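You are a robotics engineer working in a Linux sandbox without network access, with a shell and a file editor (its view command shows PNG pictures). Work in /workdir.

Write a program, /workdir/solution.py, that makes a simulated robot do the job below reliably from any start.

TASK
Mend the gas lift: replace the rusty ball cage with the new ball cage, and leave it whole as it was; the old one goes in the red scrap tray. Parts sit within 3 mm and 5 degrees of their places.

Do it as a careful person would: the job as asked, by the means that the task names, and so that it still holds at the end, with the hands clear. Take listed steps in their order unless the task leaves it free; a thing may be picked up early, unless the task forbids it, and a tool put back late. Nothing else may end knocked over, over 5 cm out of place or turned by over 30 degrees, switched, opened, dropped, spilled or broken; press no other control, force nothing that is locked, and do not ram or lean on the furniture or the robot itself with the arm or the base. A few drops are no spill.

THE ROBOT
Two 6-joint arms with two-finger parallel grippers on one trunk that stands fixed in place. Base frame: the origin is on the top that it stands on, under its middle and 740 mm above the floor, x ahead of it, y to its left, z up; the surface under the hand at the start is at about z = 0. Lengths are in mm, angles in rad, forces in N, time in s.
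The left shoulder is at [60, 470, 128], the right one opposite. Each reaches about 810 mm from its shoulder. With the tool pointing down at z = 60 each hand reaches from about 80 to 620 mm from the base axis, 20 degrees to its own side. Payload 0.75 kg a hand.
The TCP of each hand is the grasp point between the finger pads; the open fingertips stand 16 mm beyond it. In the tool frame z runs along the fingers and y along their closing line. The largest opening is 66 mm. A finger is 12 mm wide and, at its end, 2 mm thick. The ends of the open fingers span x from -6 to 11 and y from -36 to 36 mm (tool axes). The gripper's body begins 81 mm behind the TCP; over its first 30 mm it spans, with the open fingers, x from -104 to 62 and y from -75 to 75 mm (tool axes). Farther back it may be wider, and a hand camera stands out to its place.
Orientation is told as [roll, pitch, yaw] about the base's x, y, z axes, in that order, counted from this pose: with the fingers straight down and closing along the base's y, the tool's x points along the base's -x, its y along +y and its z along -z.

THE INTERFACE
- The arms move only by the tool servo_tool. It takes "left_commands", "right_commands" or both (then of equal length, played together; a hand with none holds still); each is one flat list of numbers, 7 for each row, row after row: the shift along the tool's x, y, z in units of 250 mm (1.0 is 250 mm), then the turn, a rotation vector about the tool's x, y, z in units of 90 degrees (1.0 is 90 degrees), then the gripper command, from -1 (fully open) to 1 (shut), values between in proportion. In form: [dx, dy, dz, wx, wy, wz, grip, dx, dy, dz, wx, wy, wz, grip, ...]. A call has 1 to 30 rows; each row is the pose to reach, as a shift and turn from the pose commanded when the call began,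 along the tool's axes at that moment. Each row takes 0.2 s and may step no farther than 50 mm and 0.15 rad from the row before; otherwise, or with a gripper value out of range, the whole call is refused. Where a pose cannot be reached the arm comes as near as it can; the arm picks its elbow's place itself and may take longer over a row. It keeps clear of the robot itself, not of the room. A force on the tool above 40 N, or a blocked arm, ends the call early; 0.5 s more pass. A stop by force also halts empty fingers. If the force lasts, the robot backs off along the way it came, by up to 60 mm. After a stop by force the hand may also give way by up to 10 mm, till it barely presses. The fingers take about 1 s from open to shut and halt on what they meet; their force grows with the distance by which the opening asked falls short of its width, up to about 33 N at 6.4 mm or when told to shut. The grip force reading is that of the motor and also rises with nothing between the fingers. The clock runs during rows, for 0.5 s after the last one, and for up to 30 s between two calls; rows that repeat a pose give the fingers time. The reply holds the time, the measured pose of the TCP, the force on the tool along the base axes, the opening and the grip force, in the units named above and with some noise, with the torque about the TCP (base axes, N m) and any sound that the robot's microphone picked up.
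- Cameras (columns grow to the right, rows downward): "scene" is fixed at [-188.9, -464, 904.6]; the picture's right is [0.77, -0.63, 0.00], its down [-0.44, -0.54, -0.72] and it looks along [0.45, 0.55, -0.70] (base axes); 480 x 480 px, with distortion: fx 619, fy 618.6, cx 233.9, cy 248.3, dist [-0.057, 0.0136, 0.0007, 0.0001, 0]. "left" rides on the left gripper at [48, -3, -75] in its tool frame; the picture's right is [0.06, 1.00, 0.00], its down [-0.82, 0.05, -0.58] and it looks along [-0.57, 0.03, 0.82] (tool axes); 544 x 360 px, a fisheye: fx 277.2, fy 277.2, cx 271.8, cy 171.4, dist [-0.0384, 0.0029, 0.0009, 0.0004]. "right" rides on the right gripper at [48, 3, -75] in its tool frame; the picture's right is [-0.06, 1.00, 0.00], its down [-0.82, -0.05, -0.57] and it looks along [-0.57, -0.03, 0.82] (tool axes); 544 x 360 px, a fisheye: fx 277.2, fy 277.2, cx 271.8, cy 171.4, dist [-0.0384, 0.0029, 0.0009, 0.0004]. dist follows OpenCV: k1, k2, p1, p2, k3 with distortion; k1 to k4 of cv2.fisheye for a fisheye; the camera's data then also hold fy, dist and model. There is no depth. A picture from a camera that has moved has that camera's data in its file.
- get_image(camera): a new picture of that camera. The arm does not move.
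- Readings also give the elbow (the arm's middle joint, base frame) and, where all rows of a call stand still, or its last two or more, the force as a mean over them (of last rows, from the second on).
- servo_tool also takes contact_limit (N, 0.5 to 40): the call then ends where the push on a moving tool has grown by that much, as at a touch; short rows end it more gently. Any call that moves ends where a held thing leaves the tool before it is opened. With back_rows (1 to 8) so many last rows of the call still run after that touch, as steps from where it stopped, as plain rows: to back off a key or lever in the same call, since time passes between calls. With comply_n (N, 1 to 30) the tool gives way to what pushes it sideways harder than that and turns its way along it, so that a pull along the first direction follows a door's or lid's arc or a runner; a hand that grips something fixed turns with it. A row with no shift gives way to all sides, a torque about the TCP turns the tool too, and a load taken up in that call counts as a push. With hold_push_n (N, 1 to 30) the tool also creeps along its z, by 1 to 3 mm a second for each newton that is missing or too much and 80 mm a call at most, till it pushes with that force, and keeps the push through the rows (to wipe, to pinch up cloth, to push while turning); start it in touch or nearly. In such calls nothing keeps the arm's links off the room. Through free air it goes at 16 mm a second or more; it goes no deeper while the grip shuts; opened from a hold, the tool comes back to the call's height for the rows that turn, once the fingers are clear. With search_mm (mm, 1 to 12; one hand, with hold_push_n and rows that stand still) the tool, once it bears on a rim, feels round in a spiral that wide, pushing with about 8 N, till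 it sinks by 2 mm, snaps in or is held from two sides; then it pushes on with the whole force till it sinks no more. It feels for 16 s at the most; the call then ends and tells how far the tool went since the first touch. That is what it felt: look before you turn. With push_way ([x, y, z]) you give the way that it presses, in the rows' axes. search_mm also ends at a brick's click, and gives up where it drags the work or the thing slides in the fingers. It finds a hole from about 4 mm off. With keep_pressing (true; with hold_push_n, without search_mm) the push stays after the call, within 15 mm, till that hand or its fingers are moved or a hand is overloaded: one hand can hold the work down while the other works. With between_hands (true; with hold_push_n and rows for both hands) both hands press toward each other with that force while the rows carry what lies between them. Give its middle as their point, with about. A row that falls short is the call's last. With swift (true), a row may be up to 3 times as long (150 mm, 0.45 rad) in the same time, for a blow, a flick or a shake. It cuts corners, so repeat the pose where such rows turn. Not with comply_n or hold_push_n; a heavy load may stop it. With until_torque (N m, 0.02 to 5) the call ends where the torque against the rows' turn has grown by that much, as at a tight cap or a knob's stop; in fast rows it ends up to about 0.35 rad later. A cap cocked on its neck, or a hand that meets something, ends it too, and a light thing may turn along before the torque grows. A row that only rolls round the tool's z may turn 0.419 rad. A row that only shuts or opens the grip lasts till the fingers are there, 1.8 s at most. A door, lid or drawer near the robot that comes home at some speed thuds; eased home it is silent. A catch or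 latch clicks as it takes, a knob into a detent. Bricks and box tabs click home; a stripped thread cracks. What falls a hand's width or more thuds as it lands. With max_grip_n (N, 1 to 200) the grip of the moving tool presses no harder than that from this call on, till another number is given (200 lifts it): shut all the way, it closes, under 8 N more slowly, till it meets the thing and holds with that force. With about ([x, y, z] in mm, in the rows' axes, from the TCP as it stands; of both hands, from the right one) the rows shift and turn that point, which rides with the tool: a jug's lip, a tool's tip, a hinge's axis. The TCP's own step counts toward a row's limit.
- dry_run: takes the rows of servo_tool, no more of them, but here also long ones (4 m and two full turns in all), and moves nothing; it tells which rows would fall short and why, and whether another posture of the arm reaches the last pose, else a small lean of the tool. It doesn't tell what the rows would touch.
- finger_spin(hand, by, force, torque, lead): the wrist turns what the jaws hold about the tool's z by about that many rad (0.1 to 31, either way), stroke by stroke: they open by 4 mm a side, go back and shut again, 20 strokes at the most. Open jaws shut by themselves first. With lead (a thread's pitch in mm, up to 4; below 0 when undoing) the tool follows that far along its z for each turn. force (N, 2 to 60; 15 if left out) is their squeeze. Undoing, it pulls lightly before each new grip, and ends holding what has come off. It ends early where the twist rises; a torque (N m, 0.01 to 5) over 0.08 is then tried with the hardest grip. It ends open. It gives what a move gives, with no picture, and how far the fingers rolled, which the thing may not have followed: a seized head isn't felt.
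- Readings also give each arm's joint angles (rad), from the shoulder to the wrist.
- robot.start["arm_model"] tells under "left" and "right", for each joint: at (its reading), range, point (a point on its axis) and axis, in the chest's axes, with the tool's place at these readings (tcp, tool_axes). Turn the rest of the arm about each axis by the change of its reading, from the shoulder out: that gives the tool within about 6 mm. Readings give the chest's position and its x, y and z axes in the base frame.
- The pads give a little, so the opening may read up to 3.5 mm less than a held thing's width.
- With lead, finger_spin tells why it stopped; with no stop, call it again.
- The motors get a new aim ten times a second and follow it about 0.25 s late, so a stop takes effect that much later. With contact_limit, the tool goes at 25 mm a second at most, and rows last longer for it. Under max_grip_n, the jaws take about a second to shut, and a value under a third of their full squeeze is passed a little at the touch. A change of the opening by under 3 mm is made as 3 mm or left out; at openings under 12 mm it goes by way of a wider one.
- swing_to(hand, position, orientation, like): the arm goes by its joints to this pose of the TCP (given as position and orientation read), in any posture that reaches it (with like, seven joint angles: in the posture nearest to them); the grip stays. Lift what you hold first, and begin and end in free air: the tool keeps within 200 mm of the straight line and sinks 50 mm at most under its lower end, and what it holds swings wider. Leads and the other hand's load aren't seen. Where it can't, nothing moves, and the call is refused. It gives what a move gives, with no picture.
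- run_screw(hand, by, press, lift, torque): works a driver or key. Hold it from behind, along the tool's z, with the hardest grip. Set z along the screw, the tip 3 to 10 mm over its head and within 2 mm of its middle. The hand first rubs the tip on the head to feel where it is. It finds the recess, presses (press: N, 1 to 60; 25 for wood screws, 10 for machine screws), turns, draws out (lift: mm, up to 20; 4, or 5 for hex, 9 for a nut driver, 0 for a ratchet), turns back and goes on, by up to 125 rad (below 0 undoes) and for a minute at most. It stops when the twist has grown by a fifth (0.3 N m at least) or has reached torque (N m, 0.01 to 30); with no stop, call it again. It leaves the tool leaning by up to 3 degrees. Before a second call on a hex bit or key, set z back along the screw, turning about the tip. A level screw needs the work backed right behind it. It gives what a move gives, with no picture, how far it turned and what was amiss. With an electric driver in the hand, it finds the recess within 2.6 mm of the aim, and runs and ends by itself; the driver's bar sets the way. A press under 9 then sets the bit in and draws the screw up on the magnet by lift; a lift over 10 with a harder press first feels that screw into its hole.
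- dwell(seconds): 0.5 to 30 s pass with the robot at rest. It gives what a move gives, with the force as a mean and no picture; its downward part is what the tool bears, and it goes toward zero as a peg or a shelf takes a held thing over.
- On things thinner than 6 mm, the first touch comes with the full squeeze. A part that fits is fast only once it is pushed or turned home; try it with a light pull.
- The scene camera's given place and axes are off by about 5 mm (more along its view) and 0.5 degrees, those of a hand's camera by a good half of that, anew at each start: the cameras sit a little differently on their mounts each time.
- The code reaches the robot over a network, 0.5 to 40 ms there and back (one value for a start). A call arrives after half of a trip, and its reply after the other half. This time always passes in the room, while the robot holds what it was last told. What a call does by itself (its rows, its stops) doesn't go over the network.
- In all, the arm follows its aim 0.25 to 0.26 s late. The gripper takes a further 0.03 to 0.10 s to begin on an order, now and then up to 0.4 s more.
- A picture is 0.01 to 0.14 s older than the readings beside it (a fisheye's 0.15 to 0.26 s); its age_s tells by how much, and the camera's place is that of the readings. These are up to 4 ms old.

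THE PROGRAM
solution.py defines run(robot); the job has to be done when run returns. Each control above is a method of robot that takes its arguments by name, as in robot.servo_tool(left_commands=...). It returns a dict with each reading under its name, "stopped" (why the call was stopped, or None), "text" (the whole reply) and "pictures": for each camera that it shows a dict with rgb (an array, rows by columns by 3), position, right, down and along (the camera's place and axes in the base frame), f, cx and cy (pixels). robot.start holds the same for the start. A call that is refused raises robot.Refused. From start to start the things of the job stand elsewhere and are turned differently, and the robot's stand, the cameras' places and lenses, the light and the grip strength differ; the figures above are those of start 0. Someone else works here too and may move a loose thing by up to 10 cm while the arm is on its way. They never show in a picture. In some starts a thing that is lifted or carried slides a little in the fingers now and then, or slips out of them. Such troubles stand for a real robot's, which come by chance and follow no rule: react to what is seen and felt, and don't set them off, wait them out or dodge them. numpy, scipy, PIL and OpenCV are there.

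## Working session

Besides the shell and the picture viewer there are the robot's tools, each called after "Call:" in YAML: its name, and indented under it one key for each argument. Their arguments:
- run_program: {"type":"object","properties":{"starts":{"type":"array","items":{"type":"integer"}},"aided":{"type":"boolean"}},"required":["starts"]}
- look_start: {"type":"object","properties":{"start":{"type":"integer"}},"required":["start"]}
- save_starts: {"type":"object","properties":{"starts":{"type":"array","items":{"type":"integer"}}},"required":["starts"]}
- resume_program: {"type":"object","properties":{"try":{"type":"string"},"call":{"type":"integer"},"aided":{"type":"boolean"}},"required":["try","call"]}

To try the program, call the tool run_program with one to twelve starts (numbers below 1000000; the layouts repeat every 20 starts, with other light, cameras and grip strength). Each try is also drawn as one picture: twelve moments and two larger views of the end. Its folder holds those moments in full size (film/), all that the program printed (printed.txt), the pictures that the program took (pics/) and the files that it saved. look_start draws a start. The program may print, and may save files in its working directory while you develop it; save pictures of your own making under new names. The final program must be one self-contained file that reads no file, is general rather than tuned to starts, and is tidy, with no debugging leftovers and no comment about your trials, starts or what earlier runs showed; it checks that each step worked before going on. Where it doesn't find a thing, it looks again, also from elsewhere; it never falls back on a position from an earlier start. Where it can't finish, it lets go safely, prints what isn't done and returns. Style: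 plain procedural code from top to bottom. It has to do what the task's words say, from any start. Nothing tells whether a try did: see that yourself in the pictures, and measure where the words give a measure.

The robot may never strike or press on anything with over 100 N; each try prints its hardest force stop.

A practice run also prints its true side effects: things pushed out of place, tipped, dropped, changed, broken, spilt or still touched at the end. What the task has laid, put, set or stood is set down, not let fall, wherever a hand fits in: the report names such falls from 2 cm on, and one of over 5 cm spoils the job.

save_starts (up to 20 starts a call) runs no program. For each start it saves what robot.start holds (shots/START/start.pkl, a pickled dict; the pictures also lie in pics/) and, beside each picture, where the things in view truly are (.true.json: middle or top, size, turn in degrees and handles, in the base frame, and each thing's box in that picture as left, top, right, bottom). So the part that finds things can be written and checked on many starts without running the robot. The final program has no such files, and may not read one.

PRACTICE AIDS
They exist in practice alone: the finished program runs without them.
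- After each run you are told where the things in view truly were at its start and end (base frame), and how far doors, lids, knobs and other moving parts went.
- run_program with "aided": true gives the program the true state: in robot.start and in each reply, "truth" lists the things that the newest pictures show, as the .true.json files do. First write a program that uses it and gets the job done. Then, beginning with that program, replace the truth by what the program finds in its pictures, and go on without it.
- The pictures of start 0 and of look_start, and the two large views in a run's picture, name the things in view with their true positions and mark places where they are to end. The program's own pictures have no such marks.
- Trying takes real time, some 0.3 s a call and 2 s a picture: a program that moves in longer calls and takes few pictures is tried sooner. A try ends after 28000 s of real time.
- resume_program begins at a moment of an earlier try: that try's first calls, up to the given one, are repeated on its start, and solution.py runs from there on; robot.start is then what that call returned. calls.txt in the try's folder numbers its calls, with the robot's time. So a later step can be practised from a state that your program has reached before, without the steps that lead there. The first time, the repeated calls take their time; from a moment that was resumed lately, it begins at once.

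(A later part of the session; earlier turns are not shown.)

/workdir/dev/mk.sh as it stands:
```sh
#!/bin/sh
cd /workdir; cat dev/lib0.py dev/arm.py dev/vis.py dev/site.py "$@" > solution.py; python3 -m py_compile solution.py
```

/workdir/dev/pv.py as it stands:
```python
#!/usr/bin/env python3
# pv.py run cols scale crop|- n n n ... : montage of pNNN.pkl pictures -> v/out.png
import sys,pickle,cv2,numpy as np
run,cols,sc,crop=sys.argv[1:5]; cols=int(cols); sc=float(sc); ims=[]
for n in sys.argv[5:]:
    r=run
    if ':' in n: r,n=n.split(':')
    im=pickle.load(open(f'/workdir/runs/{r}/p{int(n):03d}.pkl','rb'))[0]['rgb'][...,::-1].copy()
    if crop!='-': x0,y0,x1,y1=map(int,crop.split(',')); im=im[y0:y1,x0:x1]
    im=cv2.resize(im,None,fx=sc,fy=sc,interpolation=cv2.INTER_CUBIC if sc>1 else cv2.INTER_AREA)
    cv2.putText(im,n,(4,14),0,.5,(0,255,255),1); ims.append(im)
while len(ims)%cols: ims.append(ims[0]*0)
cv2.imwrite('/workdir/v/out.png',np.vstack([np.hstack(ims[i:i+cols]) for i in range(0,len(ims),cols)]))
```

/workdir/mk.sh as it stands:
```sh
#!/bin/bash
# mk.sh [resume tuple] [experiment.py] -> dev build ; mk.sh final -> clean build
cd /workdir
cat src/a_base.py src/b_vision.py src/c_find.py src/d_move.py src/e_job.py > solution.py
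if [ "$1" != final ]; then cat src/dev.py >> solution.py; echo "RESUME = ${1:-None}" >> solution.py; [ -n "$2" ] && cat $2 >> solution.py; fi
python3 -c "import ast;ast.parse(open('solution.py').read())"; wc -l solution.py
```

```bash
cd /workdir && grep -E "look p|fit_lift|calib|load|=====|GRASPED|FELT" runs/048_start137/log.txt | cut -c1-170 | head -80; sed -n 440,445p runs/048_start137/log.txt; python3 dev/pv.py 048_start137 2 1.2 - 2 3 24 25
```

```text
[   2    1.9] look p001 tip [ 292.1 -406.9  241.6] w 66.0 
[   2    1.9] calib True [ 48.4   4.5 -78.5]
[   4    5.7] look p002 tip [ 291.9 -102.9  302.3] w 66.0 
[   4    5.7] fit_lift 0.66 moves tip by [12.7 -6.6 -3.2] off [ 0.8  0.3  0.4 -6.1 -0.3  0.5] [ 295.7 -100.7]
[   4    5.7] ===== cap park real 7
[   7    8.7] look p003 tip [296.0 -99.3 265.3] w 66.0 
[   7    8.7] fit_lift 0.79 moves tip by [ 0.9 -0.8  1.4] off [ 0.9  0.1  0.5 -6.7 -0.5  0.3] [ 297.2 -100.9]
[  15   16.0] FELT cap 0.0 at 262.8 tip [ 296.3 -101.5  263.4] ()
[  21   21.4] GRASPED cap w 52.8 tip-foot [-0.6 -0.8 10.7]
[  23   23.1] look p004 tip [ 296.4 -103.3  276.9] w 52.8 [('colum', [287.0, -88.0, 281.0], 1)]
[  23   23.1] load cap [ 1.1  0.3 28.1] [ 1.7 -0.9]
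[  25   28.5] look p005 tip [ 308.4 -469.8  121.1] w 52.8 [('colum', [310.0, -458.0, 130.0], 1)]
[  25   28.5] load cap [ 1.2  0.2 28.0] [ 1.6 -0.7]
[  38   40.5] ===== clip park real 66
[  41   47.3] look p006 tip [ 296.2 -104.9  269.6] w 34.8 
[  41   47.3] fit_lift 0.62 moves tip by [ 1.6 -0.5 -2.8] off [ 0.7  0.1  1.1 -6.6 -0.9 -0.2] [ 298.0 -101.6]
[  53   56.7] FELT clip 0.2 at 248.2 tip [ 297.7 -102.3  248.1] ()
[  58   60.6] GRASPED clip w 20.3 tip-foot [-0.2  0.5  0.8]
[  61   66.9] look p007 tip [ 297.4 -390.3  112.2] w 20.3 [('retai', [297.0, -376.0, 121.0], 2)]
[  61   66.9] load clip [ 2.7 -0.1 17.1] [ 2.0 -0.0]
[  77   80.9] ===== brass washer park real 108
[  80   87.2] look p008 tip [ 296.5 -101.3  267.4] w 40.6 
[  80   87.2] fit_lift 0.63 moves tip by [-0.0 -0.1  0.0] off [ 0.7  0.0  1.2 -6.6 -1.0 -0.4] [ 298.0 -101.6]
[  91   97.0] FELT brass washer -0.2 at 236.8 tip [ 299.3 -102.4  237.0] ()
[  98  102.6] GRASPED brass washer w 26.5 tip-foot [-0.2  1.2 -0.0]
[ 101  108.5] look p009 tip [ 271.7 -335.6  108.7] w 26.3 [('brass', [269.0, -322.0, 114.0], 1)]
[ 101  108.5] load brass washer [ 3.1 -0.1 16.4] [ 1.2 -0.9]
[ 115  121.1] ===== column park real 188
[ 118  127.1] look p010 tip [ 296.1 -100.5  264.8] w 63.2 
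[ 118  127.1] fit_lift 0.61 moves tip by [0.4 0.1 0.0] off [ 0.6  0.0  1.2 -6.6 -1.1 -0.5] [ 298.0 -101.6]
[ 128  136.6] FELT column -0.1 at 232.9 tip [ 296.7 -101.9  234.9] ()
[ 132  143.3] look p011 tip [300.7 -98.8 186.4] w 63.2 
[ 141  150.3] GRASPED column w 49.7 tip-foot [ -1.4   0.1 103.3]
[ 143  154.7] look p012 tip [296.0 -98.3 361.7] w 49.7 [('outer', [282.0, -85.0, 342.0], 0), ('colum', [311.0, -460.0, 18.0], 0)]
[ 143  154.7] load column [ 53.8  -1.2 101.9] [-28.3   0.6]
[ 145  159.7] look p013 tip [ 478.6 -391.1  210.1] w 49.7 [('outer', [474.0, -374.0, 196.0], 1), ('colum', [311.0, -460.0, 18.0], 0)]
[ 145  159.7] load column [ 53.6  -0.9 102.1] [-28.3   0.5]
[ 161  174.7] ===== fibre washer park real 263
[ 164  180.5] look p014 tip [296.8 -98.8 266.0] w 36.4 
[ 164  180.5] fit_lift 0.62 moves tip by [-0.4 -0.4 -0.0] off [ 0.7 -0.0  1.2 -6.8 -1.0 -0.4] [ 298.1 -101.6]
[ 173  188.9] FELT fibre washer -0.5 at 229.0 tip [ 297.1 -102.6  229.5] ()
[ 176  191.4] GRASPED fibre washer w 22.9 tip-foot [0.2 0.3 1.2]
[ 179  197.3] look p015 tip [ 226.5 -285.3  109.0] w 22.9 [('fibre', [222.0, -272.0, 112.0], 0)]
[ 179  197.3] load fibre washer [ 3.4 -0.1 17.4] [ 0.1 -0.3]
[ 191  208.6] ===== race park real 312
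[ 194  214.0] look p016 tip [ 295.1 -103.6  269.8] w 39.8 
[ 194  214.0] fit_lift 0.63 moves tip by [-0.0  0.3  0.0] off [ 0.7 -0.1  1.3 -6.7 -1.1 -0.5] [ 298.1 -101.6]
[ 204  223.4] FELT race -0.4 at 225.6 tip [ 298.0 -102.6  225.8] ()
[ 208  226.7] GRASPED race w 24.7 tip-foot [-0.5  0.0 -0.3]
[ 211  232.6] look p017 tip [ 177.3 -248.5  105.4] w 24.7 [('beari', [172.0, -235.0, 110.0], 1)]
[ 211  232.6] load race [ 2.3 -0.2 15.7] [ 0.9 -0.6]
[ 222  243.0] ===== rusty cage scrap real 364
[ 225  247.8] look p018 tip [ 295.6 -101.3  271.2] w 38.5 
[ 225  247.8] fit_lift 0.64 moves tip by [-0.1  0.1 -0.0] off [ 0.7  0.0  1.1 -6.7 -1.0 -0.6] [ 298.2 -101.6]
[ 236  258.1] FELT rusty cage -0.5 at 221.5 tip [ 296.8 -102.9  221.8] ()
[ 239  260.9] GRASPED rusty cage w 22.6 tip-foot [-0.6  0.4  1.2]
[ 242  264.3] look p019 tip [ 289.3 -101.9  281.4] w 22.6 [('rusty', [278.0, -87.0, 284.0], 0)]
[ 244  266.6] look p020 tip [ 399.2 -204.8  280.9] w 22.6 [('rusty', [391.0, -188.0, 285.0], 1)]
[ 246  271.9] look p021 tip [289.7  90.8 104.3] w 22.6 [('rusty', [276.0, 102.0, 103.0], 15)]
[ 246  271.9] load rusty cage [ 2.4 -0.1 17.6] [0.1 0.5]
[ 263  287.3] look p022 tip [291.7  88.4  74.6] w 37.2 
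[ 263  287.3] ===== new cage put_on real 417
[ 266  291.8] look p023 tip [ 290.7 -102.3  276.5] w 37.2 
[ 269  298.3] look p024 tip [174.1  64.3  50.8] w 37.2 
[ 282  309.9] FELT peg 4.4 at 28.7 tip
[ 286  313.4] GRASPED new cage w 22.1 tip-foot [ 1.0 -0.0  2.1]
[ 289  319.6] look p025 tip [294.4 -97.0 271.5] w 22.1 [('new b', [282.0, -83.0, 272.0], 2)]
[ 289  319.6] fit_lift 0.64 moves tip by [0.1 0.8 0.0] off [ 0.8  0.0  1.2 -6.7 -1.2 -0.3] [ 298.0 -101.5]
[ 289  319.6] load new cage [ 3.2 -0.1 20.2] [7.2 6.9]
[ 291  324.7] look p026 tip [ 366.1 -389.8  113.0] w 21.8 [('new b', [366.0, -377.0, 118.0], 8)]
[ 291  324.7] load new cage [ 3.1 -0.3 20.2] [6.9 6.8]
[ 309  347.1] look p027 tip [ 356.1 -396.4   73.6] w 36.9 
[ 311  349.7] look p028 tip [ 363.9 -394.2  172.0] w 36.9 
[ 313  354.2] look p029 tip [ 282.2 -342.7  168.1] w 36.9 
[ 315  359.8] look p030 tip [ 312.2 -478.5  169.4] w 36.9 
[ 317  366.4] look p031 tip [ 288.8 -105.5  287.7] w 36.9 
[ 319  369.7] look p032 tip [ 397.7 -204.7  278.9] w 36.9 
[ 322  378.0] look p033 tip [180.6 116.2  53.0] w 36.9 
[ 324  382.1] look p034 tip [142.4 -77.3 274.1] w 36.9 
[ 326  384.8] look p035 tip [ 235.2 -187.6  279.9] w 36.9 
[ 289  319.6] look p025 tip [294.4 -97.0 271.5] w 22.1 [('new b', [282.0, -83.0, 272.0], 2)]
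[ 289  319.6] fit_lift 0.64 moves tip by [0.1 0.8 0.0] off [ 0.8  0.0  1.2 -6.7 -1.2 -0.3] [ 298.0 -101.5]
[ 289  319.6] fit_part new cage 0.39 [293.4 -97.7 269.2] d [-1.0 -1.5 -0.2] tilt [0.8 0.5]
[ 289  319.6] fit_part new cage 0.59 [294.2 -96.7 267.2] d [-0.3 -0.5 -2.2] tilt [-7.3 -2.0]
[ 289  319.6] fit_part new cage 0.56 [294.2 -96.8 267.3] d [ 0.0 -0.0  0.1] tilt [-9.7 -2.2]
[ 289  319.6] load new cage [ 3.2 -0.1 20.2] [7.2 6.9]
```

View /workdir/v/out.png

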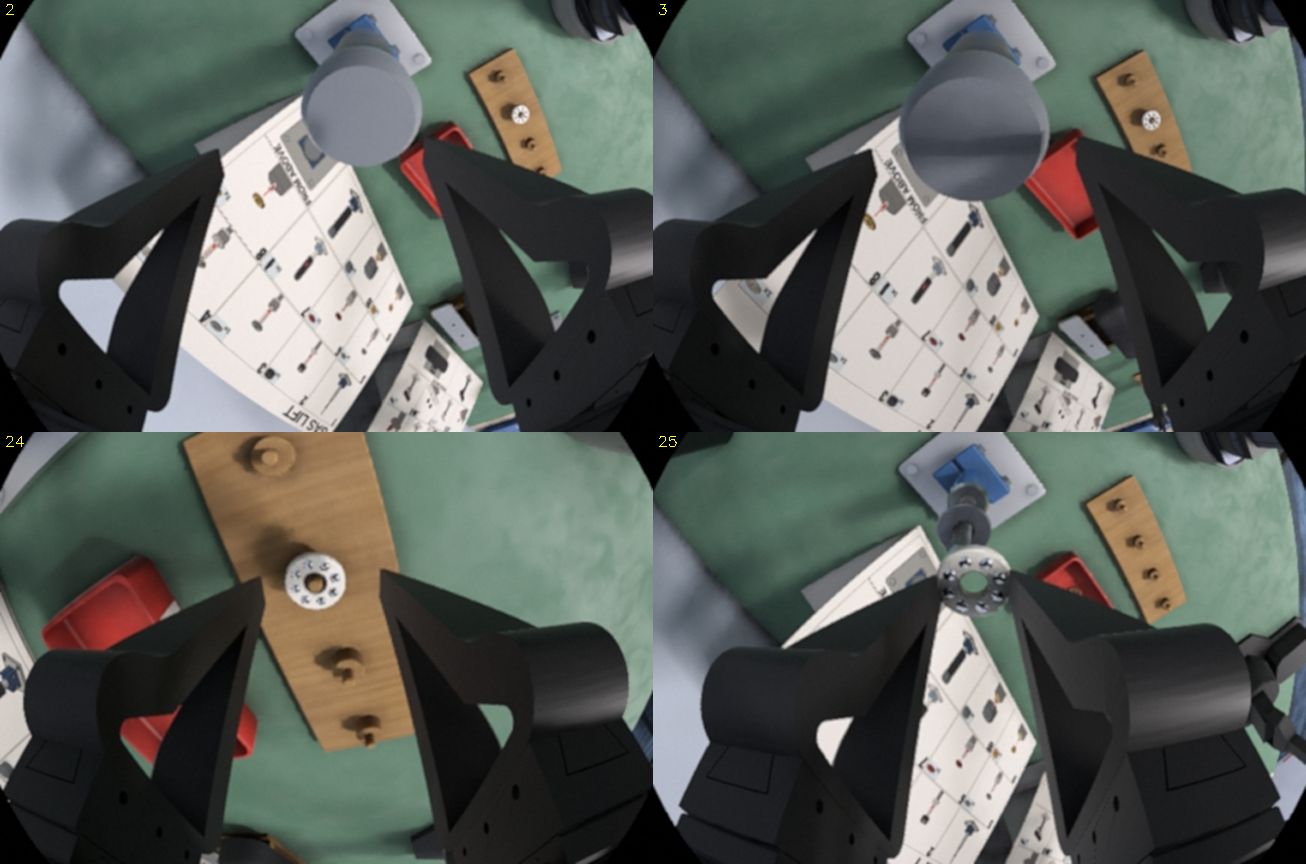

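```bash
cd /workdir && ./mk.sh
```

```text
1401 solution.py
```

Call:
run_program:
  starts: [137,142,146,158,135,143,144,145,147,149,151,156]
  aided: true

```text
start 137: the program ran to its end; ended at 883 s after 859 calls; force stops 0; side effects: none; picture: runs/049_start137/film.png
truly, at the start (base frame, mm): new ball cage middle [167.0, 83.0, 22.0], turned -90.0 degrees; outer column middle [287.0, -87.0, 153.0], turned -90.0 degrees; column end cap middle [287.0, -86.0, 243.0], turned -90.0 degrees; red scrap tray top [288.0, 117.0, 4.0], turned -85.0 degrees; arm pad middle [342.0, 449.0, 37.0], turned -90.0 degrees; pad plate middle [420.0, 449.0, 21.0], turned -90.0 degrees; armrest leaflet middle [566.0, 604.0, 133.0], turned -90.0 degrees; armrest column middle [367.0, 835.0, 105.0], turned -90.0 degrees
truly, at the end (base frame, mm): new ball cage middle [287.0, -87.0, 219.0], turned -110.0 degrees; outer column middle [287.0, -86.0, 153.0], turned -78.0 degrees; column end cap middle [287.0, -86.0, 243.0], turned -170.0 degrees; rusty ball cage middle [285.0, 105.0, 7.0], turned -91.0 degrees; red scrap tray top [287.0, 117.0, 4.0], turned -85.0 degrees; arm pad middle [342.0, 449.0, 37.0], turned -90.0 degrees; pad plate middle [420.0, 449.0, 21.0], turned -90.0 degrees; armrest leaflet middle [566.0, 604.0, 133.0], turned -90.0 degrees; armrest column middle [367.0, 835.0, 105.0], turned -90.0 degrees
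brass washer: it sits askew in the fingers or jams, and needs a new hold; trying again
cap: it sits askew in the fingers or jams, and needs a new hold; trying again
Done: the new ball cage is in, the lift is whole, and the rusty cage lies in the scrap tray.

start 142: the program ran to its end; ended at 835 s after 780 calls; force stops 0; side effects: none; picture: runs/049_start142/film.png
truly, at the start (base frame, mm): new ball cage middle [167.0, 83.0, 22.0], turned -90.0 degrees; outer column middle [287.0, -87.0, 153.0], turned -90.0 degrees; column end cap middle [287.0, -86.0, 243.0], turned -90.0 degrees; red scrap tray top [287.0, 102.0, 4.0], turned -59.0 degrees; arm pad middle [342.0, 449.0, 37.0], turned -90.0 degrees; pad plate middle [420.0, 449.0, 21.0], turned -90.0 degrees; armrest leaflet middle [566.0, 604.0, 133.0], turned -90.0 degrees; armrest column middle [367.0, 835.0, 105.0], turned -90.0 degrees
truly, at the end (base frame, mm): new ball cage middle [287.0, -87.0, 219.0], turned -101.0 degrees; outer column middle [287.0, -86.0, 153.0], turned -85.0 degrees; column end cap middle [287.0, -86.0, 243.0], turned -88.0 degrees; rusty ball cage middle [286.0, 104.0, 7.0], turned -111.0 degrees; red scrap tray top [287.0, 101.0, 4.0], turned -59.0 degrees; arm pad middle [342.0, 449.0, 37.0], turned -90.0 degrees; pad plate middle [420.0, 449.0, 21.0], turned -90.0 degrees; armrest leaflet middle [566.0, 604.0, 133.0], turned -90.0 degrees; armrest column middle [367.0, 835.0, 105.0], turned -90.0 degrees
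fibre washer: it is not on the lift; trying again
Done: the new ball cage is in, the lift is whole, and the rusty cage lies in the scrap tray.

start 146: the program ran to its end; ended at 749 s after 719 calls; force stops 0; side effects: none; picture: runs/049_start146/film.png
truly, at the start (base frame, mm): new ball cage middle [238.0, 12.0, 22.0], turned -90.0 degrees; outer column middle [358.0, -157.0, 153.0], turned -90.0 degrees; column end cap middle [358.0, -157.0, 243.0], turned -90.0 degrees; red scrap tray top [352.0, 64.0, 4.0], turned -71.0 degrees; arm pad middle [413.0, 378.0, 37.0], turned -90.0 degrees; pad plate middle [491.0, 378.0, 21.0], turned -90.0 degrees; height trigger middle [298.0, 738.0, 31.0], turned -90.0 degrees; armrest column middle [438.0, 764.0, 105.0], turned -90.0 degrees; armrest leaflet middle [637.0, 533.0, 133.0], turned -90.0 degrees; post collar middle [363.0, 778.0, 24.0], turned -90.0 degrees
truly, at the end (base frame, mm): new ball cage middle [358.0, -157.0, 219.0], turned -112.0 degrees; outer column middle [358.0, -157.0, 153.0], turned -88.0 degrees; column end cap middle [358.0, -157.0, 243.0], turned -88.0 degrees; rusty ball cage middle [353.0, 66.0, 7.0], turned -72.0 degrees; red scrap tray top [350.0, 67.0, 4.0], turned -72.0 degrees; arm pad middle [413.0, 378.0, 37.0], turned -90.0 degrees; pad plate middle [491.0, 378.0, 21.0], turned -90.0 degrees; height trigger middle [298.0, 738.0, 31.0], turned -90.0 degrees; armrest column middle [438.0, 764.0, 105.0], turned -90.0 degrees; armrest leaflet middle [637.0, 533.0, 133.0], turned -90.0 degrees; post collar middle [363.0, 778.0, 24.0], turned -90.0 degrees
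Done: the new ball cage is in, the lift is whole, and the rusty cage lies in the scrap tray.

start 158: the program ran to its end; ended at 818 s after 782 calls; force stops 0; side effects: none; picture: runs/049_start158/film.png
truly, at the start (base frame, mm): new ball cage middle [167.0, 83.0, 22.0], turned -90.0 degrees; outer column middle [287.0, -87.0, 153.0], turned -90.0 degrees; column end cap middle [287.0, -86.0, 243.0], turned -90.0 degrees; red scrap tray top [303.0, 57.0, 4.0], turned -79.0 degrees; arm pad middle [342.0, 449.0, 37.0], turned -90.0 degrees; pad plate middle [420.0, 449.0, 21.0], turned -90.0 degrees; armrest leaflet middle [566.0, 604.0, 133.0], turned -90.0 degrees; armrest column middle [367.0, 835.0, 105.0], turned -90.0 degrees
truly, at the end (base frame, mm): new ball cage middle [287.0, -87.0, 219.0], turned -99.0 degrees; outer column middle [287.0, -86.0, 153.0], turned -87.0 degrees; column end cap middle [287.0, -86.0, 243.0], turned -88.0 degrees; rusty ball cage middle [304.0, 52.0, 7.0], turned -149.0 degrees; red scrap tray top [304.0, 51.0, 4.0], turned -79.0 degrees; arm pad middle [342.0, 449.0, 37.0], turned -90.0 degrees; pad plate middle [420.0, 449.0, 21.0], turned -90.0 degrees; armrest leaflet middle [566.0, 604.0, 133.0], turned -90.0 degrees; armrest column middle [367.0, 835.0, 105.0], turned -90.0 degrees
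fibre washer: it is not on the lift; trying again
Done: the new ball cage is in, the lift is whole, and the rusty cage lies in the scrap tray.

start 135: the program ran to its end; ended at 719 s after 669 calls; force stops 0; side effects: lift shim is still touched; picture: runs/049_start135/film.png
truly, at the start (base frame, mm): new ball cage middle [167.0, 83.0, 22.0], turned -90.0 degrees; outer column middle [287.0, -87.0, 153.0], turned -90.0 degrees; column end cap middle [287.0, -86.0, 243.0], turned -90.0 degrees; red scrap tray top [310.0, 119.0, 4.0], turned -66.0 degrees; arm pad middle [342.0, 449.0, 37.0], turned -90.0 degrees; pad plate middle [420.0, 449.0, 21.0], turned -90.0 degrees; armrest leaflet middle [566.0, 604.0, 133.0], turned -90.0 degrees; armrest column middle [367.0, 835.0, 105.0], turned -90.0 degrees
truly, at the end (base frame, mm): rubber bumper middle [287.0, -86.0, 206.0], turned -90.0 degrees; bearing race middle [287.0, -86.0, 214.0], turned -90.0 degrees; new ball cage middle [287.0, -87.0, 219.0], turned -109.0 degrees; bearing race middle [287.0, -87.0, 224.0], turned -96.0 degrees; fibre washer middle [253.0, -519.0, 112.0], turned -71.0 degrees; outer column middle [484.0, -401.0, 80.0], turned -141.0 degrees; brass washer middle [283.0, -339.0, 2.0], turned -127.0 degrees; retaining clip middle [307.0, -395.0, 5.0], turned -138.0 degrees; column end cap middle [316.0, -478.0, 18.0], turned -151.0 degrees; rusty ball cage middle [309.0, 120.0, 7.0], turned -108.0 degrees; red scrap tray top [311.0, 119.0, 4.0], turned -65.0 degrees; arm pad middle [342.0, 449.0, 37.0], turned -90.0 degrees; pad plate middle [420.0, 449.0, 21.0], turned -90.0 degrees; armrest leaflet middle [566.0, 604.0, 133.0], turned -90.0 degrees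; armrest column middle [367.0, 835.0, 105.0], turned -90.0 degrees
Stopped: there is no free place for the fibre washer.
Not done: put on the fibre washer, put on the column, put on the brass washer, put on the clip, put on the cap
The hand could not be withdrawn: there is no free place for the fibre washer

start 143: the program ran to its end; ended at 866 s after 806 calls; force stops 0; side effects: none; picture: runs/049_start143/film.png
truly, at the start (base frame, mm): new ball cage middle [167.0, 12.0, 22.0], turned -90.0 degrees; outer column middle [287.0, -157.0, 153.0], turned -90.0 degrees; column end cap middle [287.0, -157.0, 243.0], turned -90.0 degrees; red scrap tray top [264.0, 73.0, 4.0], turned -101.0 degrees; arm pad middle [342.0, 378.0, 37.0], turned -90.0 degrees; pad plate middle [420.0, 378.0, 21.0], turned -90.0 degrees; armrest leaflet middle [566.0, 533.0, 133.0], turned -90.0 degrees; armrest column middle [367.0, 764.0, 105.0], turned -90.0 degrees; height trigger middle [227.0, 738.0, 31.0], turned -90.0 degrees; post collar middle [292.0, 778.0, 24.0], turned -90.0 degrees
truly, at the end (base frame, mm): new ball cage middle [287.0, -157.0, 219.0], turned -109.0 degrees; outer column middle [287.0, -157.0, 153.0], turned -89.0 degrees; column end cap middle [287.0, -157.0, 243.0], turned -88.0 degrees; rusty ball cage middle [271.0, 72.0, 7.0], turned -79.0 degrees; red scrap tray top [271.0, 70.0, 4.0], turned -101.0 degrees; arm pad middle [342.0, 378.0, 37.0], turned -90.0 degrees; pad plate middle [420.0, 378.0, 21.0], turned -90.0 degrees; armrest leaflet middle [566.0, 533.0, 133.0], turned -90.0 degrees; armrest column middle [367.0, 764.0, 105.0], turned -90.0 degrees; height trigger middle [227.0, 738.0, 31.0], turned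 -90.0 degrees; post collar middle [292.0, 778.0, 24.0], turned -90.0 degrees
fibre washer: it is not on the lift; trying again
Done: the new ball cage is in, the lift is whole, and the rusty cage lies in the scrap tray.

start 144: the program ran to its end; ended at 798 s after 768 calls; force stops 0; side effects: none; picture: runs/049_start144/film.png
truly, at the start (base frame, mm): new ball cage middle [167.0, 83.0, 22.0], turned -90.0 degrees; outer column middle [287.0, -87.0, 153.0], turned -90.0 degrees; column end cap middle [287.0, -86.0, 243.0], turned -90.0 degrees; red scrap tray top [296.0, 99.0, 4.0], turned -121.0 degrees; arm pad middle [342.0, 449.0, 37.0], turned -90.0 degrees; pad plate middle [420.0, 449.0, 21.0], turned -90.0 degrees; armrest leaflet middle [566.0, 604.0, 133.0], turned -90.0 degrees; armrest column middle [367.0, 835.0, 105.0], turned -90.0 degrees
truly, at the end (base frame, mm): new ball cage middle [287.0, -87.0, 219.0], turned -113.0 degrees; outer column middle [287.0, -86.0, 153.0], turned -78.0 degrees; column end cap middle [287.0, -86.0, 243.0], turned -87.0 degrees; rusty ball cage middle [301.0, 97.0, 7.0], turned -113.0 degrees; red scrap tray top [302.0, 95.0, 4.0], turned -121.0 degrees; arm pad middle [342.0, 449.0, 37.0], turned -90.0 degrees; pad plate middle [420.0, 449.0, 21.0], turned -90.0 degrees; armrest leaflet middle [566.0, 604.0, 133.0], turned -90.0 degrees; armrest column middle [367.0, 835.0, 105.0], turned -90.0 degrees
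Done: the new ball cage is in, the lift is whole, and the rusty cage lies in the scrap tray.

start 145: the program ran to its end; ended at 844 s after 813 calls; force stops 0; side effects: none; picture: runs/049_start145/film.png
truly, at the start (base frame, mm): new ball cage middle [132.0, 47.0, 22.0], turned -90.0 degrees; outer column middle [252.0, -122.0, 153.0], turned -90.0 degrees; column end cap middle [252.0, -122.0, 243.0], turned -90.0 degrees; red scrap tray top [238.0, 99.0, 4.0], turned -76.0 degrees; arm pad middle [307.0, 413.0, 37.0], turned -90.0 degrees; pad plate middle [385.0, 413.0, 21.0], turned -90.0 degrees; armrest leaflet middle [531.0, 568.0, 133.0], turned -90.0 degrees; armrest column middle [332.0, 799.0, 105.0], turned -90.0 degrees; height trigger middle [192.0, 773.0, 31.0], turned -90.0 degrees
truly, at the end (base frame, mm): new ball cage middle [252.0, -122.0, 219.0], turned -140.0 degrees; outer column middle [251.0, -121.0, 153.0], turned -89.0 degrees; column end cap middle [251.0, -121.0, 243.0], turned -90.0 degrees; rusty ball cage middle [243.0, 102.0, 7.0], turned -85.0 degrees; red scrap tray top [238.0, 100.0, 4.0], turned -76.0 degrees; arm pad middle [307.0, 413.0, 37.0], turned -90.0 degrees; pad plate middle [385.0, 413.0, 21.0], turned -90.0 degrees; armrest leaflet middle [531.0, 568.0, 133.0], turned -90.0 degrees; armrest column middle [332.0, 799.0, 105.0], turned -90.0 degrees; height trigger middle [192.0, 773.0, 31.0], turned -90.0 degrees
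fibre washer: it is not on the lift; trying again
race: the fingers did not shut squarely on it (23.2 mm); trying again
Done: the new ball cage is in, the lift is whole, and the rusty cage lies in the scrap tray.

start 147: the program ran to its end; ended at 775 s after 744 calls; force stops 0; side effects: none; picture: runs/049_start147/film.png
truly, at the start (base frame, mm): new ball cage middle [238.0, 12.0, 22.0], turned -90.0 degrees; outer column middle [358.0, -157.0, 153.0], turned -90.0 degrees; column end cap middle [358.0, -157.0, 243.0], turned -90.0 degrees; red scrap tray top [345.0, 67.0, 4.0], turned -102.0 degrees; arm pad middle [413.0, 378.0, 37.0], turned -90.0 degrees; pad plate middle [491.0, 378.0, 21.0], turned -90.0 degrees; height trigger middle [298.0, 738.0, 31.0], turned -90.0 degrees; armrest column middle [438.0, 764.0, 105.0], turned -90.0 degrees; armrest leaflet middle [637.0, 533.0, 133.0], turned -90.0 degrees; post collar middle [363.0, 778.0, 24.0], turned -90.0 degrees
truly, at the end (base frame, mm): new ball cage middle [358.0, -157.0, 219.0], turned -111.0 degrees; outer column middle [358.0, -157.0, 153.0], turned -87.0 degrees; column end cap middle [358.0, -157.0, 243.0], turned -88.0 degrees; rusty ball cage middle [352.0, 65.0, 7.0], turned -73.0 degrees; red scrap tray top [351.0, 65.0, 4.0], turned -102.0 degrees; arm pad middle [413.0, 378.0, 37.0], turned -90.0 degrees; pad plate middle [491.0, 378.0, 21.0], turned -90.0 degrees; height trigger middle [298.0, 738.0, 31.0], turned -90.0 degrees; armrest column middle [438.0, 764.0, 105.0], turned -90.0 degrees; armrest leaflet middle [637.0, 533.0, 133.0], turned -90.0 degrees; post collar middle [363.0, 778.0, 24.0], turned -90.0 degrees
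rusty cage: the fingers did not shut squarely on it (22.9 mm); trying again
Done: the new ball cage is in, the lift is whole, and the rusty cage lies in the scrap tray.

start 149: the program ran to its end; ended at 914 s after 846 calls; force stops 0; side effects: none; picture: runs/049_start149/film.png
truly, at the start (base frame, mm): new ball cage middle [96.0, 83.0, 22.0], turned -90.0 degrees; outer column middle [217.0, -87.0, 153.0], turned -90.0 degrees; column end cap middle [216.0, -86.0, 243.0], turned -90.0 degrees; red scrap tray top [208.0, 113.0, 4.0], turned -61.0 degrees; arm pad middle [271.0, 449.0, 37.0], turned -90.0 degrees; pad plate middle [349.0, 449.0, 21.0], turned -90.0 degrees; armrest leaflet middle [495.0, 604.0, 133.0], turned -90.0 degrees; armrest column middle [296.0, 835.0, 105.0], turned -90.0 degrees
truly, at the end (base frame, mm): new ball cage middle [217.0, -86.0, 219.0], turned -70.0 degrees; outer column middle [216.0, -86.0, 153.0], turned -97.0 degrees; column end cap middle [216.0, -86.0, 243.0], turned -94.0 degrees; rusty ball cage middle [233.0, 121.0, 7.0], turned -119.0 degrees; red scrap tray top [208.0, 114.0, 4.0], turned -61.0 degrees; arm pad middle [271.0, 449.0, 37.0], turned -90.0 degrees; pad plate middle [349.0, 449.0, 21.0], turned -90.0 degrees; armrest leaflet middle [495.0, 604.0, 133.0], turned -90.0 degrees; armrest column middle [296.0, 835.0, 105.0], turned -90.0 degrees
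rusty cage: the fingers did not shut squarely on it (21.3 mm); trying again
fibre washer: it slipped out of the fingers; trying again
clip: it sits askew in the fingers or jams, and needs a new hold; trying again
Done: the new ball cage is in, the lift is whole, and the rusty cage lies in the scrap tray.

start 151: the program ran to its end; ended at 1034 s after 918 calls; force stops 0; side effects: none; picture: runs/049_start151/film.png
truly, at the start (base frame, mm): new ball cage middle [96.0, 83.0, 22.0], turned -90.0 degrees; outer column middle [217.0, -87.0, 153.0], turned -90.0 degrees; column end cap middle [216.0, -86.0, 243.0], turned -90.0 degrees; red scrap tray top [221.0, 69.0, 4.0], turned -118.0 degrees; arm pad middle [271.0, 449.0, 37.0], turned -90.0 degrees; pad plate middle [349.0, 449.0, 21.0], turned -90.0 degrees; armrest leaflet middle [495.0, 604.0, 133.0], turned -90.0 degrees; armrest column middle [296.0, 835.0, 105.0], turned -90.0 degrees
truly, at the end (base frame, mm): new ball cage middle [216.0, -87.0, 219.0], turned -90.0 degrees; outer column middle [216.0, -86.0, 153.0], turned -98.0 degrees; column end cap middle [216.0, -86.0, 243.0], turned -93.0 degrees; rusty ball cage middle [224.0, 65.0, 7.0], turned -162.0 degrees; red scrap tray top [221.0, 63.0, 4.0], turned -118.0 degrees; arm pad middle [271.0, 449.0, 37.0], turned -90.0 degrees; pad plate middle [349.0, 449.0, 21.0], turned -90.0 degrees; armrest leaflet middle [495.0, 604.0, 133.0], turned -90.0 degrees; armrest column middle [296.0, 835.0, 105.0], turned -90.0 degrees
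fibre washer: it is not on the lift; trying again
column: it sits askew in the fingers or jams, and needs a new hold; trying again
Done: the new ball cage is in, the lift is whole, and the rusty cage lies in the scrap tray.

start 156: the program ran to its end; ended at 852 s after 805 calls; force stops 0; side effects: none; picture: runs/049_start156/film.png
truly, at the start (base frame, mm): new ball cage middle [238.0, 12.0, 22.0], turned -90.0 degrees; outer column middle [358.0, -157.0, 153.0], turned -90.0 degrees; column end cap middle [358.0, -157.0, 243.0], turned -90.0 degrees; red scrap tray top [394.0, -3.0, 4.0], turned -94.0 degrees; arm pad middle [413.0, 378.0, 37.0], turned -90.0 degrees; pad plate middle [491.0, 378.0, 21.0], turned -90.0 degrees; height trigger middle [298.0, 738.0, 31.0], turned -90.0 degrees; armrest column middle [438.0, 764.0, 105.0], turned -90.0 degrees; armrest leaflet middle [637.0, 533.0, 133.0], turned -90.0 degrees; post collar middle [363.0, 778.0, 24.0], turned -90.0 degrees
truly, at the end (base frame, mm): new ball cage middle [358.0, -158.0, 219.0], turned -112.0 degrees; outer column middle [358.0, -157.0, 153.0], turned -88.0 degrees; column end cap middle [358.0, -157.0, 243.0], turned -89.0 degrees; rusty ball cage middle [395.0, -6.0, 7.0], turned -116.0 degrees; red scrap tray top [395.0, -9.0, 4.0], turned -94.0 degrees; arm pad middle [413.0, 378.0, 37.0], turned -90.0 degrees; pad plate middle [491.0, 378.0, 21.0], turned -90.0 degrees; height trigger middle [298.0, 738.0, 31.0], turned -90.0 degrees; armrest column middle [438.0, 764.0, 105.0], turned -90.0 degrees; armrest leaflet middle [637.0, 533.0, 133.0], turned -90.0 degrees; post collar middle [363.0, 778.0, 24.0], turned -90.0 degrees
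fibre washer: it is not on the lift; trying again
Done: the new ball cage is in, the lift is whole, and the rusty cage lies in the scrap tray.
```

```bash
cd /workdir && grep -n "===== fibre washer put_on" -A400 runs/049_start135/log.txt | grep -v nudge | cut -c1-190 | head -90; grep -c "look p" runs/049_start135/log.txt
```

```text
592:[ 406  447.5] ===== fibre washer put_on real 544
593-[ 407  448.4] grip 37 -> 36.0 tip [274.2 -85.5 268.5] F [-1.6 -4.3 -4.8]
594-[ 408  452.5] travel True [ 220.0 -292.3   73.4] miss [0.6 2.0 2.2] [-0.0  0.0 -0.6] sag [-3.0  3.4 -6.1 12.9  1.4 -2.9]
595-[ 409  452.5] look p041 tip [ 220.5 -290.3   75.6] w 36.0 
596-[ 409  452.5] fit_part fibre washer 0.90 [ 226.6 -285.2   -0.3] d [ 0.3 -0.1 -0.3] tilt [-0.1  0.1]
597-[ 409  452.5] share_of 0.08 [ 226.6 -285.2   -0.3]
598-[ 409  452.5] fit_part fibre washer 0.40 [ 271.5 -337.5    0.1] d [-0.8  0.3  0.1] tilt [0.0 0.0]
599-[ 409  452.5] identify fibre washer [ 226.6 -285.2    0.0] [0.0 0.0 1.0]
600-[ 410  455.0] grip 37 -> 36.0 tip [ 220.0 -290.2   75.3] F [1.7 1.3 1.1]
601-[ 411  456.8] travel True [ 226.6 -285.2   33.4] miss [-0.0 -0.7 -1.3] [ 0.0 -0.1 -0.4] sag [-2.9  3.3 -8.2 13.1  4.3 -4.0]
602-[ 412  456.8] look p042 tip [ 226.6 -285.9   32.1] w 36.0 
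603-[ 412  456.8] fit_part fibre washer 0.79 [ 174.8 -293.1   -0.5] d [-0.9 -0.3 -0.5] tilt [ 0.0 -0.0]
604-[ 412  456.8] share_of 0.08 [ 174.8 -293.1   -0.5]
605-[ 412  456.8] identify fibre washer [ 174.8 -293.1    0.0] [0.0 0.0 1.0]
606-[ 413  458.9] grip 37 -> 36.0 tip [ 226.5 -286.0   31.9] F [0.4 1.0 1.6]
607-[ 414  461.1] travel True [ 174.8 -293.1   33.4] miss [ 0.1 -0.9 -1.8] [-0.5  0.3 -0.3] sag [-1.8 -0.8 -7.7 13.1  3.8 -4.4]
608-[ 415  461.1] look p043 tip [ 174.9 -294.0   31.6] w 36.0 
609-[ 415  461.1] fit_part fibre washer 0.94 [ 175.4 -293.5   -0.1] d [-0.3  0.5 -0.1] tilt [-0.1 -0.1]
610-[ 415  461.1] share_of 0.09 [ 175.4 -293.5   -0.1]
611-[ 415  461.1] identify fibre washer [ 175.4 -293.5    0.0] [0.0 0.0 1.0]
612-[ 416  463.2] slide [ 175.4 -293.5   13.6] miss [-0.5  0.4 -2.7] F [2.8 4.9 0.0]
613-[ 416  463.2] descend [ 174.9 -293.1   10.9] to [ 175.4 -293.5  -14.0] () F [2.8 4.9 0.0]
620-[ 422  467.7] descended True miss [-0.1 -0.4 14.7]
621-[ 423  468.4] ease tip [ 175.3 -293.8    0.8] F [2.7 5.5 1.4]
622-[ 424  469.8] grip 0 -> 21.4 tip [ 175.2 -294.8    1.1] F [-1.5 -2.1  0.6]
623-[ 424  469.8] GRASPED fibre washer w 21.4 tip-foot [-0.2 -1.3  1.1]
624-[ 425  471.5] slide [ 175.2 -294.8   36.1] miss [-0.1 -0.3  0.6] F [-2.3 -2.8 -1.6]
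625-[ 426  473.9] travel True [ 227.2 -284.3  110.0] miss [-1.5  0.8 -0.7] [ 0.1  0.4 -0.2] sag [-1.9 -4.6 -8.2  9.8  5.4 -5.5]
626-[ 427  473.9] look p044 tip [ 225.7 -283.5  109.9] w 21.4 [('fibre', [233.0, -286.0, 111.0], 0)]
627-[ 427  473.9] fit_part fibre washer 0.73 [ 222.8 -285.0  109.6] d [-2.9 -1.6  0.3] tilt [-0.2 -0.1]
628-[ 427  473.9] load fibre washer [ 5.6 -0.0 17.0] [13.1  0.2]
629-[ 427  473.9] share_of 0.48 [ 223.8 -288.0    0.0]
630-[ 428  475.9] travel True [ 220.6 -278.6  110.0] miss [0.5 0.4 2.3] [ 0.6 -0.2  0.1] sag [-0.5 -1.6 -7.6  8.1  5.2 -2.5]
631-[ 429  475.9] look p045 tip [ 224.3 -277.6  112.7] w 21.4 [('fibre', [232.0, -279.0, 113.0], 1)]
632-[ 429  475.9] fit_part fibre washer 0.69 [ 221.1 -278.3  112.5] d [-0.0 -0.0  0.2] tilt [-0.9 -0.4]
633-[ 429  475.9] load fibre washer [ 5.7 -0.1 16.8] [13.2  0.3]
634-[ 429  475.9] share_of 0.56 [ 217.4 -282.4    0.0]
635-[ 430  477.4] travel True [ 213.8 -273.1  110.0] miss [-0.4  0.6 -0.5] [-0.2 -0.1  0.4] sag [-3.1 -2.6 -7.4  8.8  5.2 -2.6]
636-[ 431  477.4] look p046 tip [ 216.6 -271.7  109.6] w 21.4 [('fibre', [224.0, -274.0, 110.0], 0)]
637-[ 431  477.4] fit_part fibre washer 0.70 [ 213.4 -272.5  109.6] d [-0.0  0.0  0.1] tilt [-0.9  0.5]
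638-[ 431  477.4] load fibre washer [ 5.7 -0.1 16.7] [13.3  0.4]
639-[ 431  477.4] share_of 0.54 [ 210.7 -277.0    0.0]
640-[ 432  478.9] travel True [ 206.8 -267.8  110.0] miss [ 0.8 -0.2  1.9] [ 0.3 -0.3 -0.0] sag [-2.2 -1.5 -7.4  8.9  5.3 -2.4]
641-[ 433  478.9] look p047 tip [ 210.8 -267.2  111.9] w 21.4 [('fibre', [218.0, -269.0, 113.0], 1)]
642-[ 433  478.9] fit_part fibre washer 0.73 [ 207.6 -268.0  112.0] d [-0.0  0.0  0.0] tilt [-1.3 -0.0]
643-[ 433  478.9] load fibre washer [ 5.7 -0.0 16.7] [13.4  0.5]
644-[ 433  478.9] share_of 0.57 [ 203.9 -271.9    0.0]
645-[ 434  480.3] travel True [ 199.7 -262.8  110.0] miss [-0.5 -0.3 -0.0] [-0.3  0.1 -0.2] sag [-2.8 -1.8 -7.1  9.1  4.6 -3.2]
646-[ 435  480.3] look p048 tip [ 202.4 -262.3  109.9] w 21.4 [('fibre', [210.0, -264.0, 111.0], 0)]
647-[ 435  480.3] fit_part fibre washer 0.74 [ 199.2 -263.2  110.0] d [-0.0 -0.0  0.0] tilt [-1.0  0.8]
648-[ 435  480.3] load fibre washer [ 5.8 -0.0 16.7] [13.5  0.7]
649-[ 435  480.3] share_of 0.53 [ 196.9 -267.0    0.0]
650-[ 436  482.3] travel True [ 192.4 -258.1  110.0] miss [0.3 0.4 0.8] [ 0.3  0.0 -0.2] sag [-1.7 -0.8 -7.0  7.6  4.8 -2.5]
651-[ 437  482.3] look p049 tip [ 195.9 -257.8  110.8] w 21.4 [('fibre', [203.0, -258.0, 112.0], 0)]
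652-[ 437  482.3] fit_part fibre washer 0.70 [ 192.6 -257.8  110.9] d [ 0.0 -0.1  0.1] tilt [-0.9  0.5]
653-[ 437  482.3] load fibre washer [ 5.8 -0.1 16.6] [13.5  0.8]
654-[ 437  482.3] share_of 0.52 [ 189.7 -262.3    0.0]
655-[ 438  483.8] travel True [ 184.9 -253.6  110.0] miss [-0.1 -0.2 -0.8] [-0.3 -0.0 -0.0] sag [-2.7 -1.3 -6.9  8.1  4.7 -3.2]
656-[ 439  483.8] look p050 tip [ 188.1 -253.7  109.1] w 21.4 [('fibre', [195.0, -254.0, 110.0], 0)]
657-[ 439  483.8] fit_part fibre washer 0.71 [ 184.8 -253.8  109.3] d [-0.0  0.0  0.0] tilt [-1.0  1.2]
658-[ 439  483.8] load fibre washer [ 5.8 -0.1 16.6] [13.5  0.9]
659-[ 439  483.8] share_of 0.52 [ 182.4 -257.9    0.0]
660-[ 440  485.3] travel True [ 177.3 -249.4  110.0] miss [ 1.0 -0.2  0.1] [ 0.0 -0.3  0.2] sag [-2.9 -1.1 -6.9  8.9  5.0 -2.9]
661-[ 441  485.3] look p051 tip [ 181.6 -249.3  110.0] w 21.4 [('fibre', [189.0, -250.0, 111.0], 1)]
662-[ 441  485.3] fit_part fibre washer 0.69 [ 178.3 -249.5  110.2] d [0.0 0.0 0.0] tilt [-1.3  1.0]
663-[ 441  485.3] load fibre washer [ 5.8 -0.1 16.5] [13.5  1.0]
664-[ 441  485.3] share_of 0.55 [ 174.9 -253.8    0.0]
665-[ 442  486.7] travel True [ 169.5 -245.4  110.0] miss [-0.7 -1.1 -1.3] [-0.5  0.3  0.2] sag [-3.1 -1.9 -7.0  9.1  4.3 -2.7]
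666-[ 443  486.7] look p052 tip [ 172.1 -246.2  108.5] w 21.4 [('fibre', [179.0, -247.0, 109.0], 1)]
667-[ 443  486.7] fit_part fibre washer 0.71 [ 168.8 -246.5  108.8] d [ 0.0 -0.1  0.1] tilt [-0.7  1.5]
668-[ 443  486.7] load fibre washer [ 5.8 -0.1 16.5] [13.5  1.1]
669-[ 443  486.7] share_of 0.50 [ 167.3 -249.9    0.0]
670-[ 444  493.4] travel True [ 362.7 -383.3  110.0] miss [1.9 0.4 1.7] [ 0.5 -0.2 -0.0] sag [-2.4 -1.7 -5.8  6.8  4.2 -1.7]
671-[ 445  493.4] look p053 tip [ 365.3 -379.6  111.5] w 21.4 [('fibre', [375.0, -386.0, 112.0], 1)]
672-[ 445  493.4] fit_part fibre washer 0.74 [ 364.6 -382.8  111.4] d [ 0.0  0.1 -0.3] tilt [-1.4 -1.0]
673-[ 445  493.4] load fibre washer [ 5.6 -0.1 16.8] [13.4  1.1]
674-[ 445  493.4] share_of 0.60 [ 357.9 -384.7    0.0]
675-[ 446  496.5] travel True [ 359.5 -372.8  110.0] miss [0.1 2.2 1.4] [ 0.3 -0.2 -0.1] sag [-3.8 -1.0 -4.4  5.1  3.9 -3.0]
676-[ 447  496.5] look p054 tip [ 357.9 -367.8  111.5] w 21.4 [('fibre', [370.0, -373.0, 112.0], 1)]
677-[ 447  496.5] fit_part fibre washer 0.74 [ 359.6 -370.6  111.2] d [ 0.0  0.0 -0.2] tilt [-0.9 -1.5]
678-[ 447  496.5] load fibre washer [ 5.6 -0.2 17.0] [13.2  1.2]
679-[ 447  496.5] share_of 0.57 [ 354.7 -374.3    0.0]
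680-[ 448  498.0] travel True [ 355.9 -362.4  110.0] miss [ 0.3 -0.8  0.9] [-0.0  0.1 -0.0] sag [-2.7 -0.9 -4.0  5.0  3.3 -2.6]
681-[ 449  498.0] look p055 tip [ 354.4 -360.4  111.2] w 21.4 [('fibre', [367.0, -366.0, 112.0], 0)]
682-[ 449  498.0] fit_part fibre washer 0.74 [ 356.2 -363.1  110.9] d [ 0.0  0.0 -0.0] tilt [-0.7 -1.2]
683-[ 449  498.0] load fibre washer [ 5.5 -0.2 17.0] [13.2  1.3]
684-[ 449  498.0] share_of 0.50 [ 351.2 -364.1    0.0]
685-[ 450  501.6] travel True [ 352.0 -352.1  110.0] miss [-0.1 -0.6  1.2] [ 0.1  0.0 -0.2] sag [-1.5  0.1 -3.5  4.0  2.0 -2.0]
686-[ 451  501.6] look p056 tip [ 353.2 -349.8  111.5] w 21.4 [('fibre', [362.0, -355.0, 112.0], 0)]
687-[ 451  501.6] fit_part fibre washer 0.75 [ 351.8 -352.7  111.3] d [-0.0 -0.0  0.1] tilt [-1.4 -0.3]
164
```

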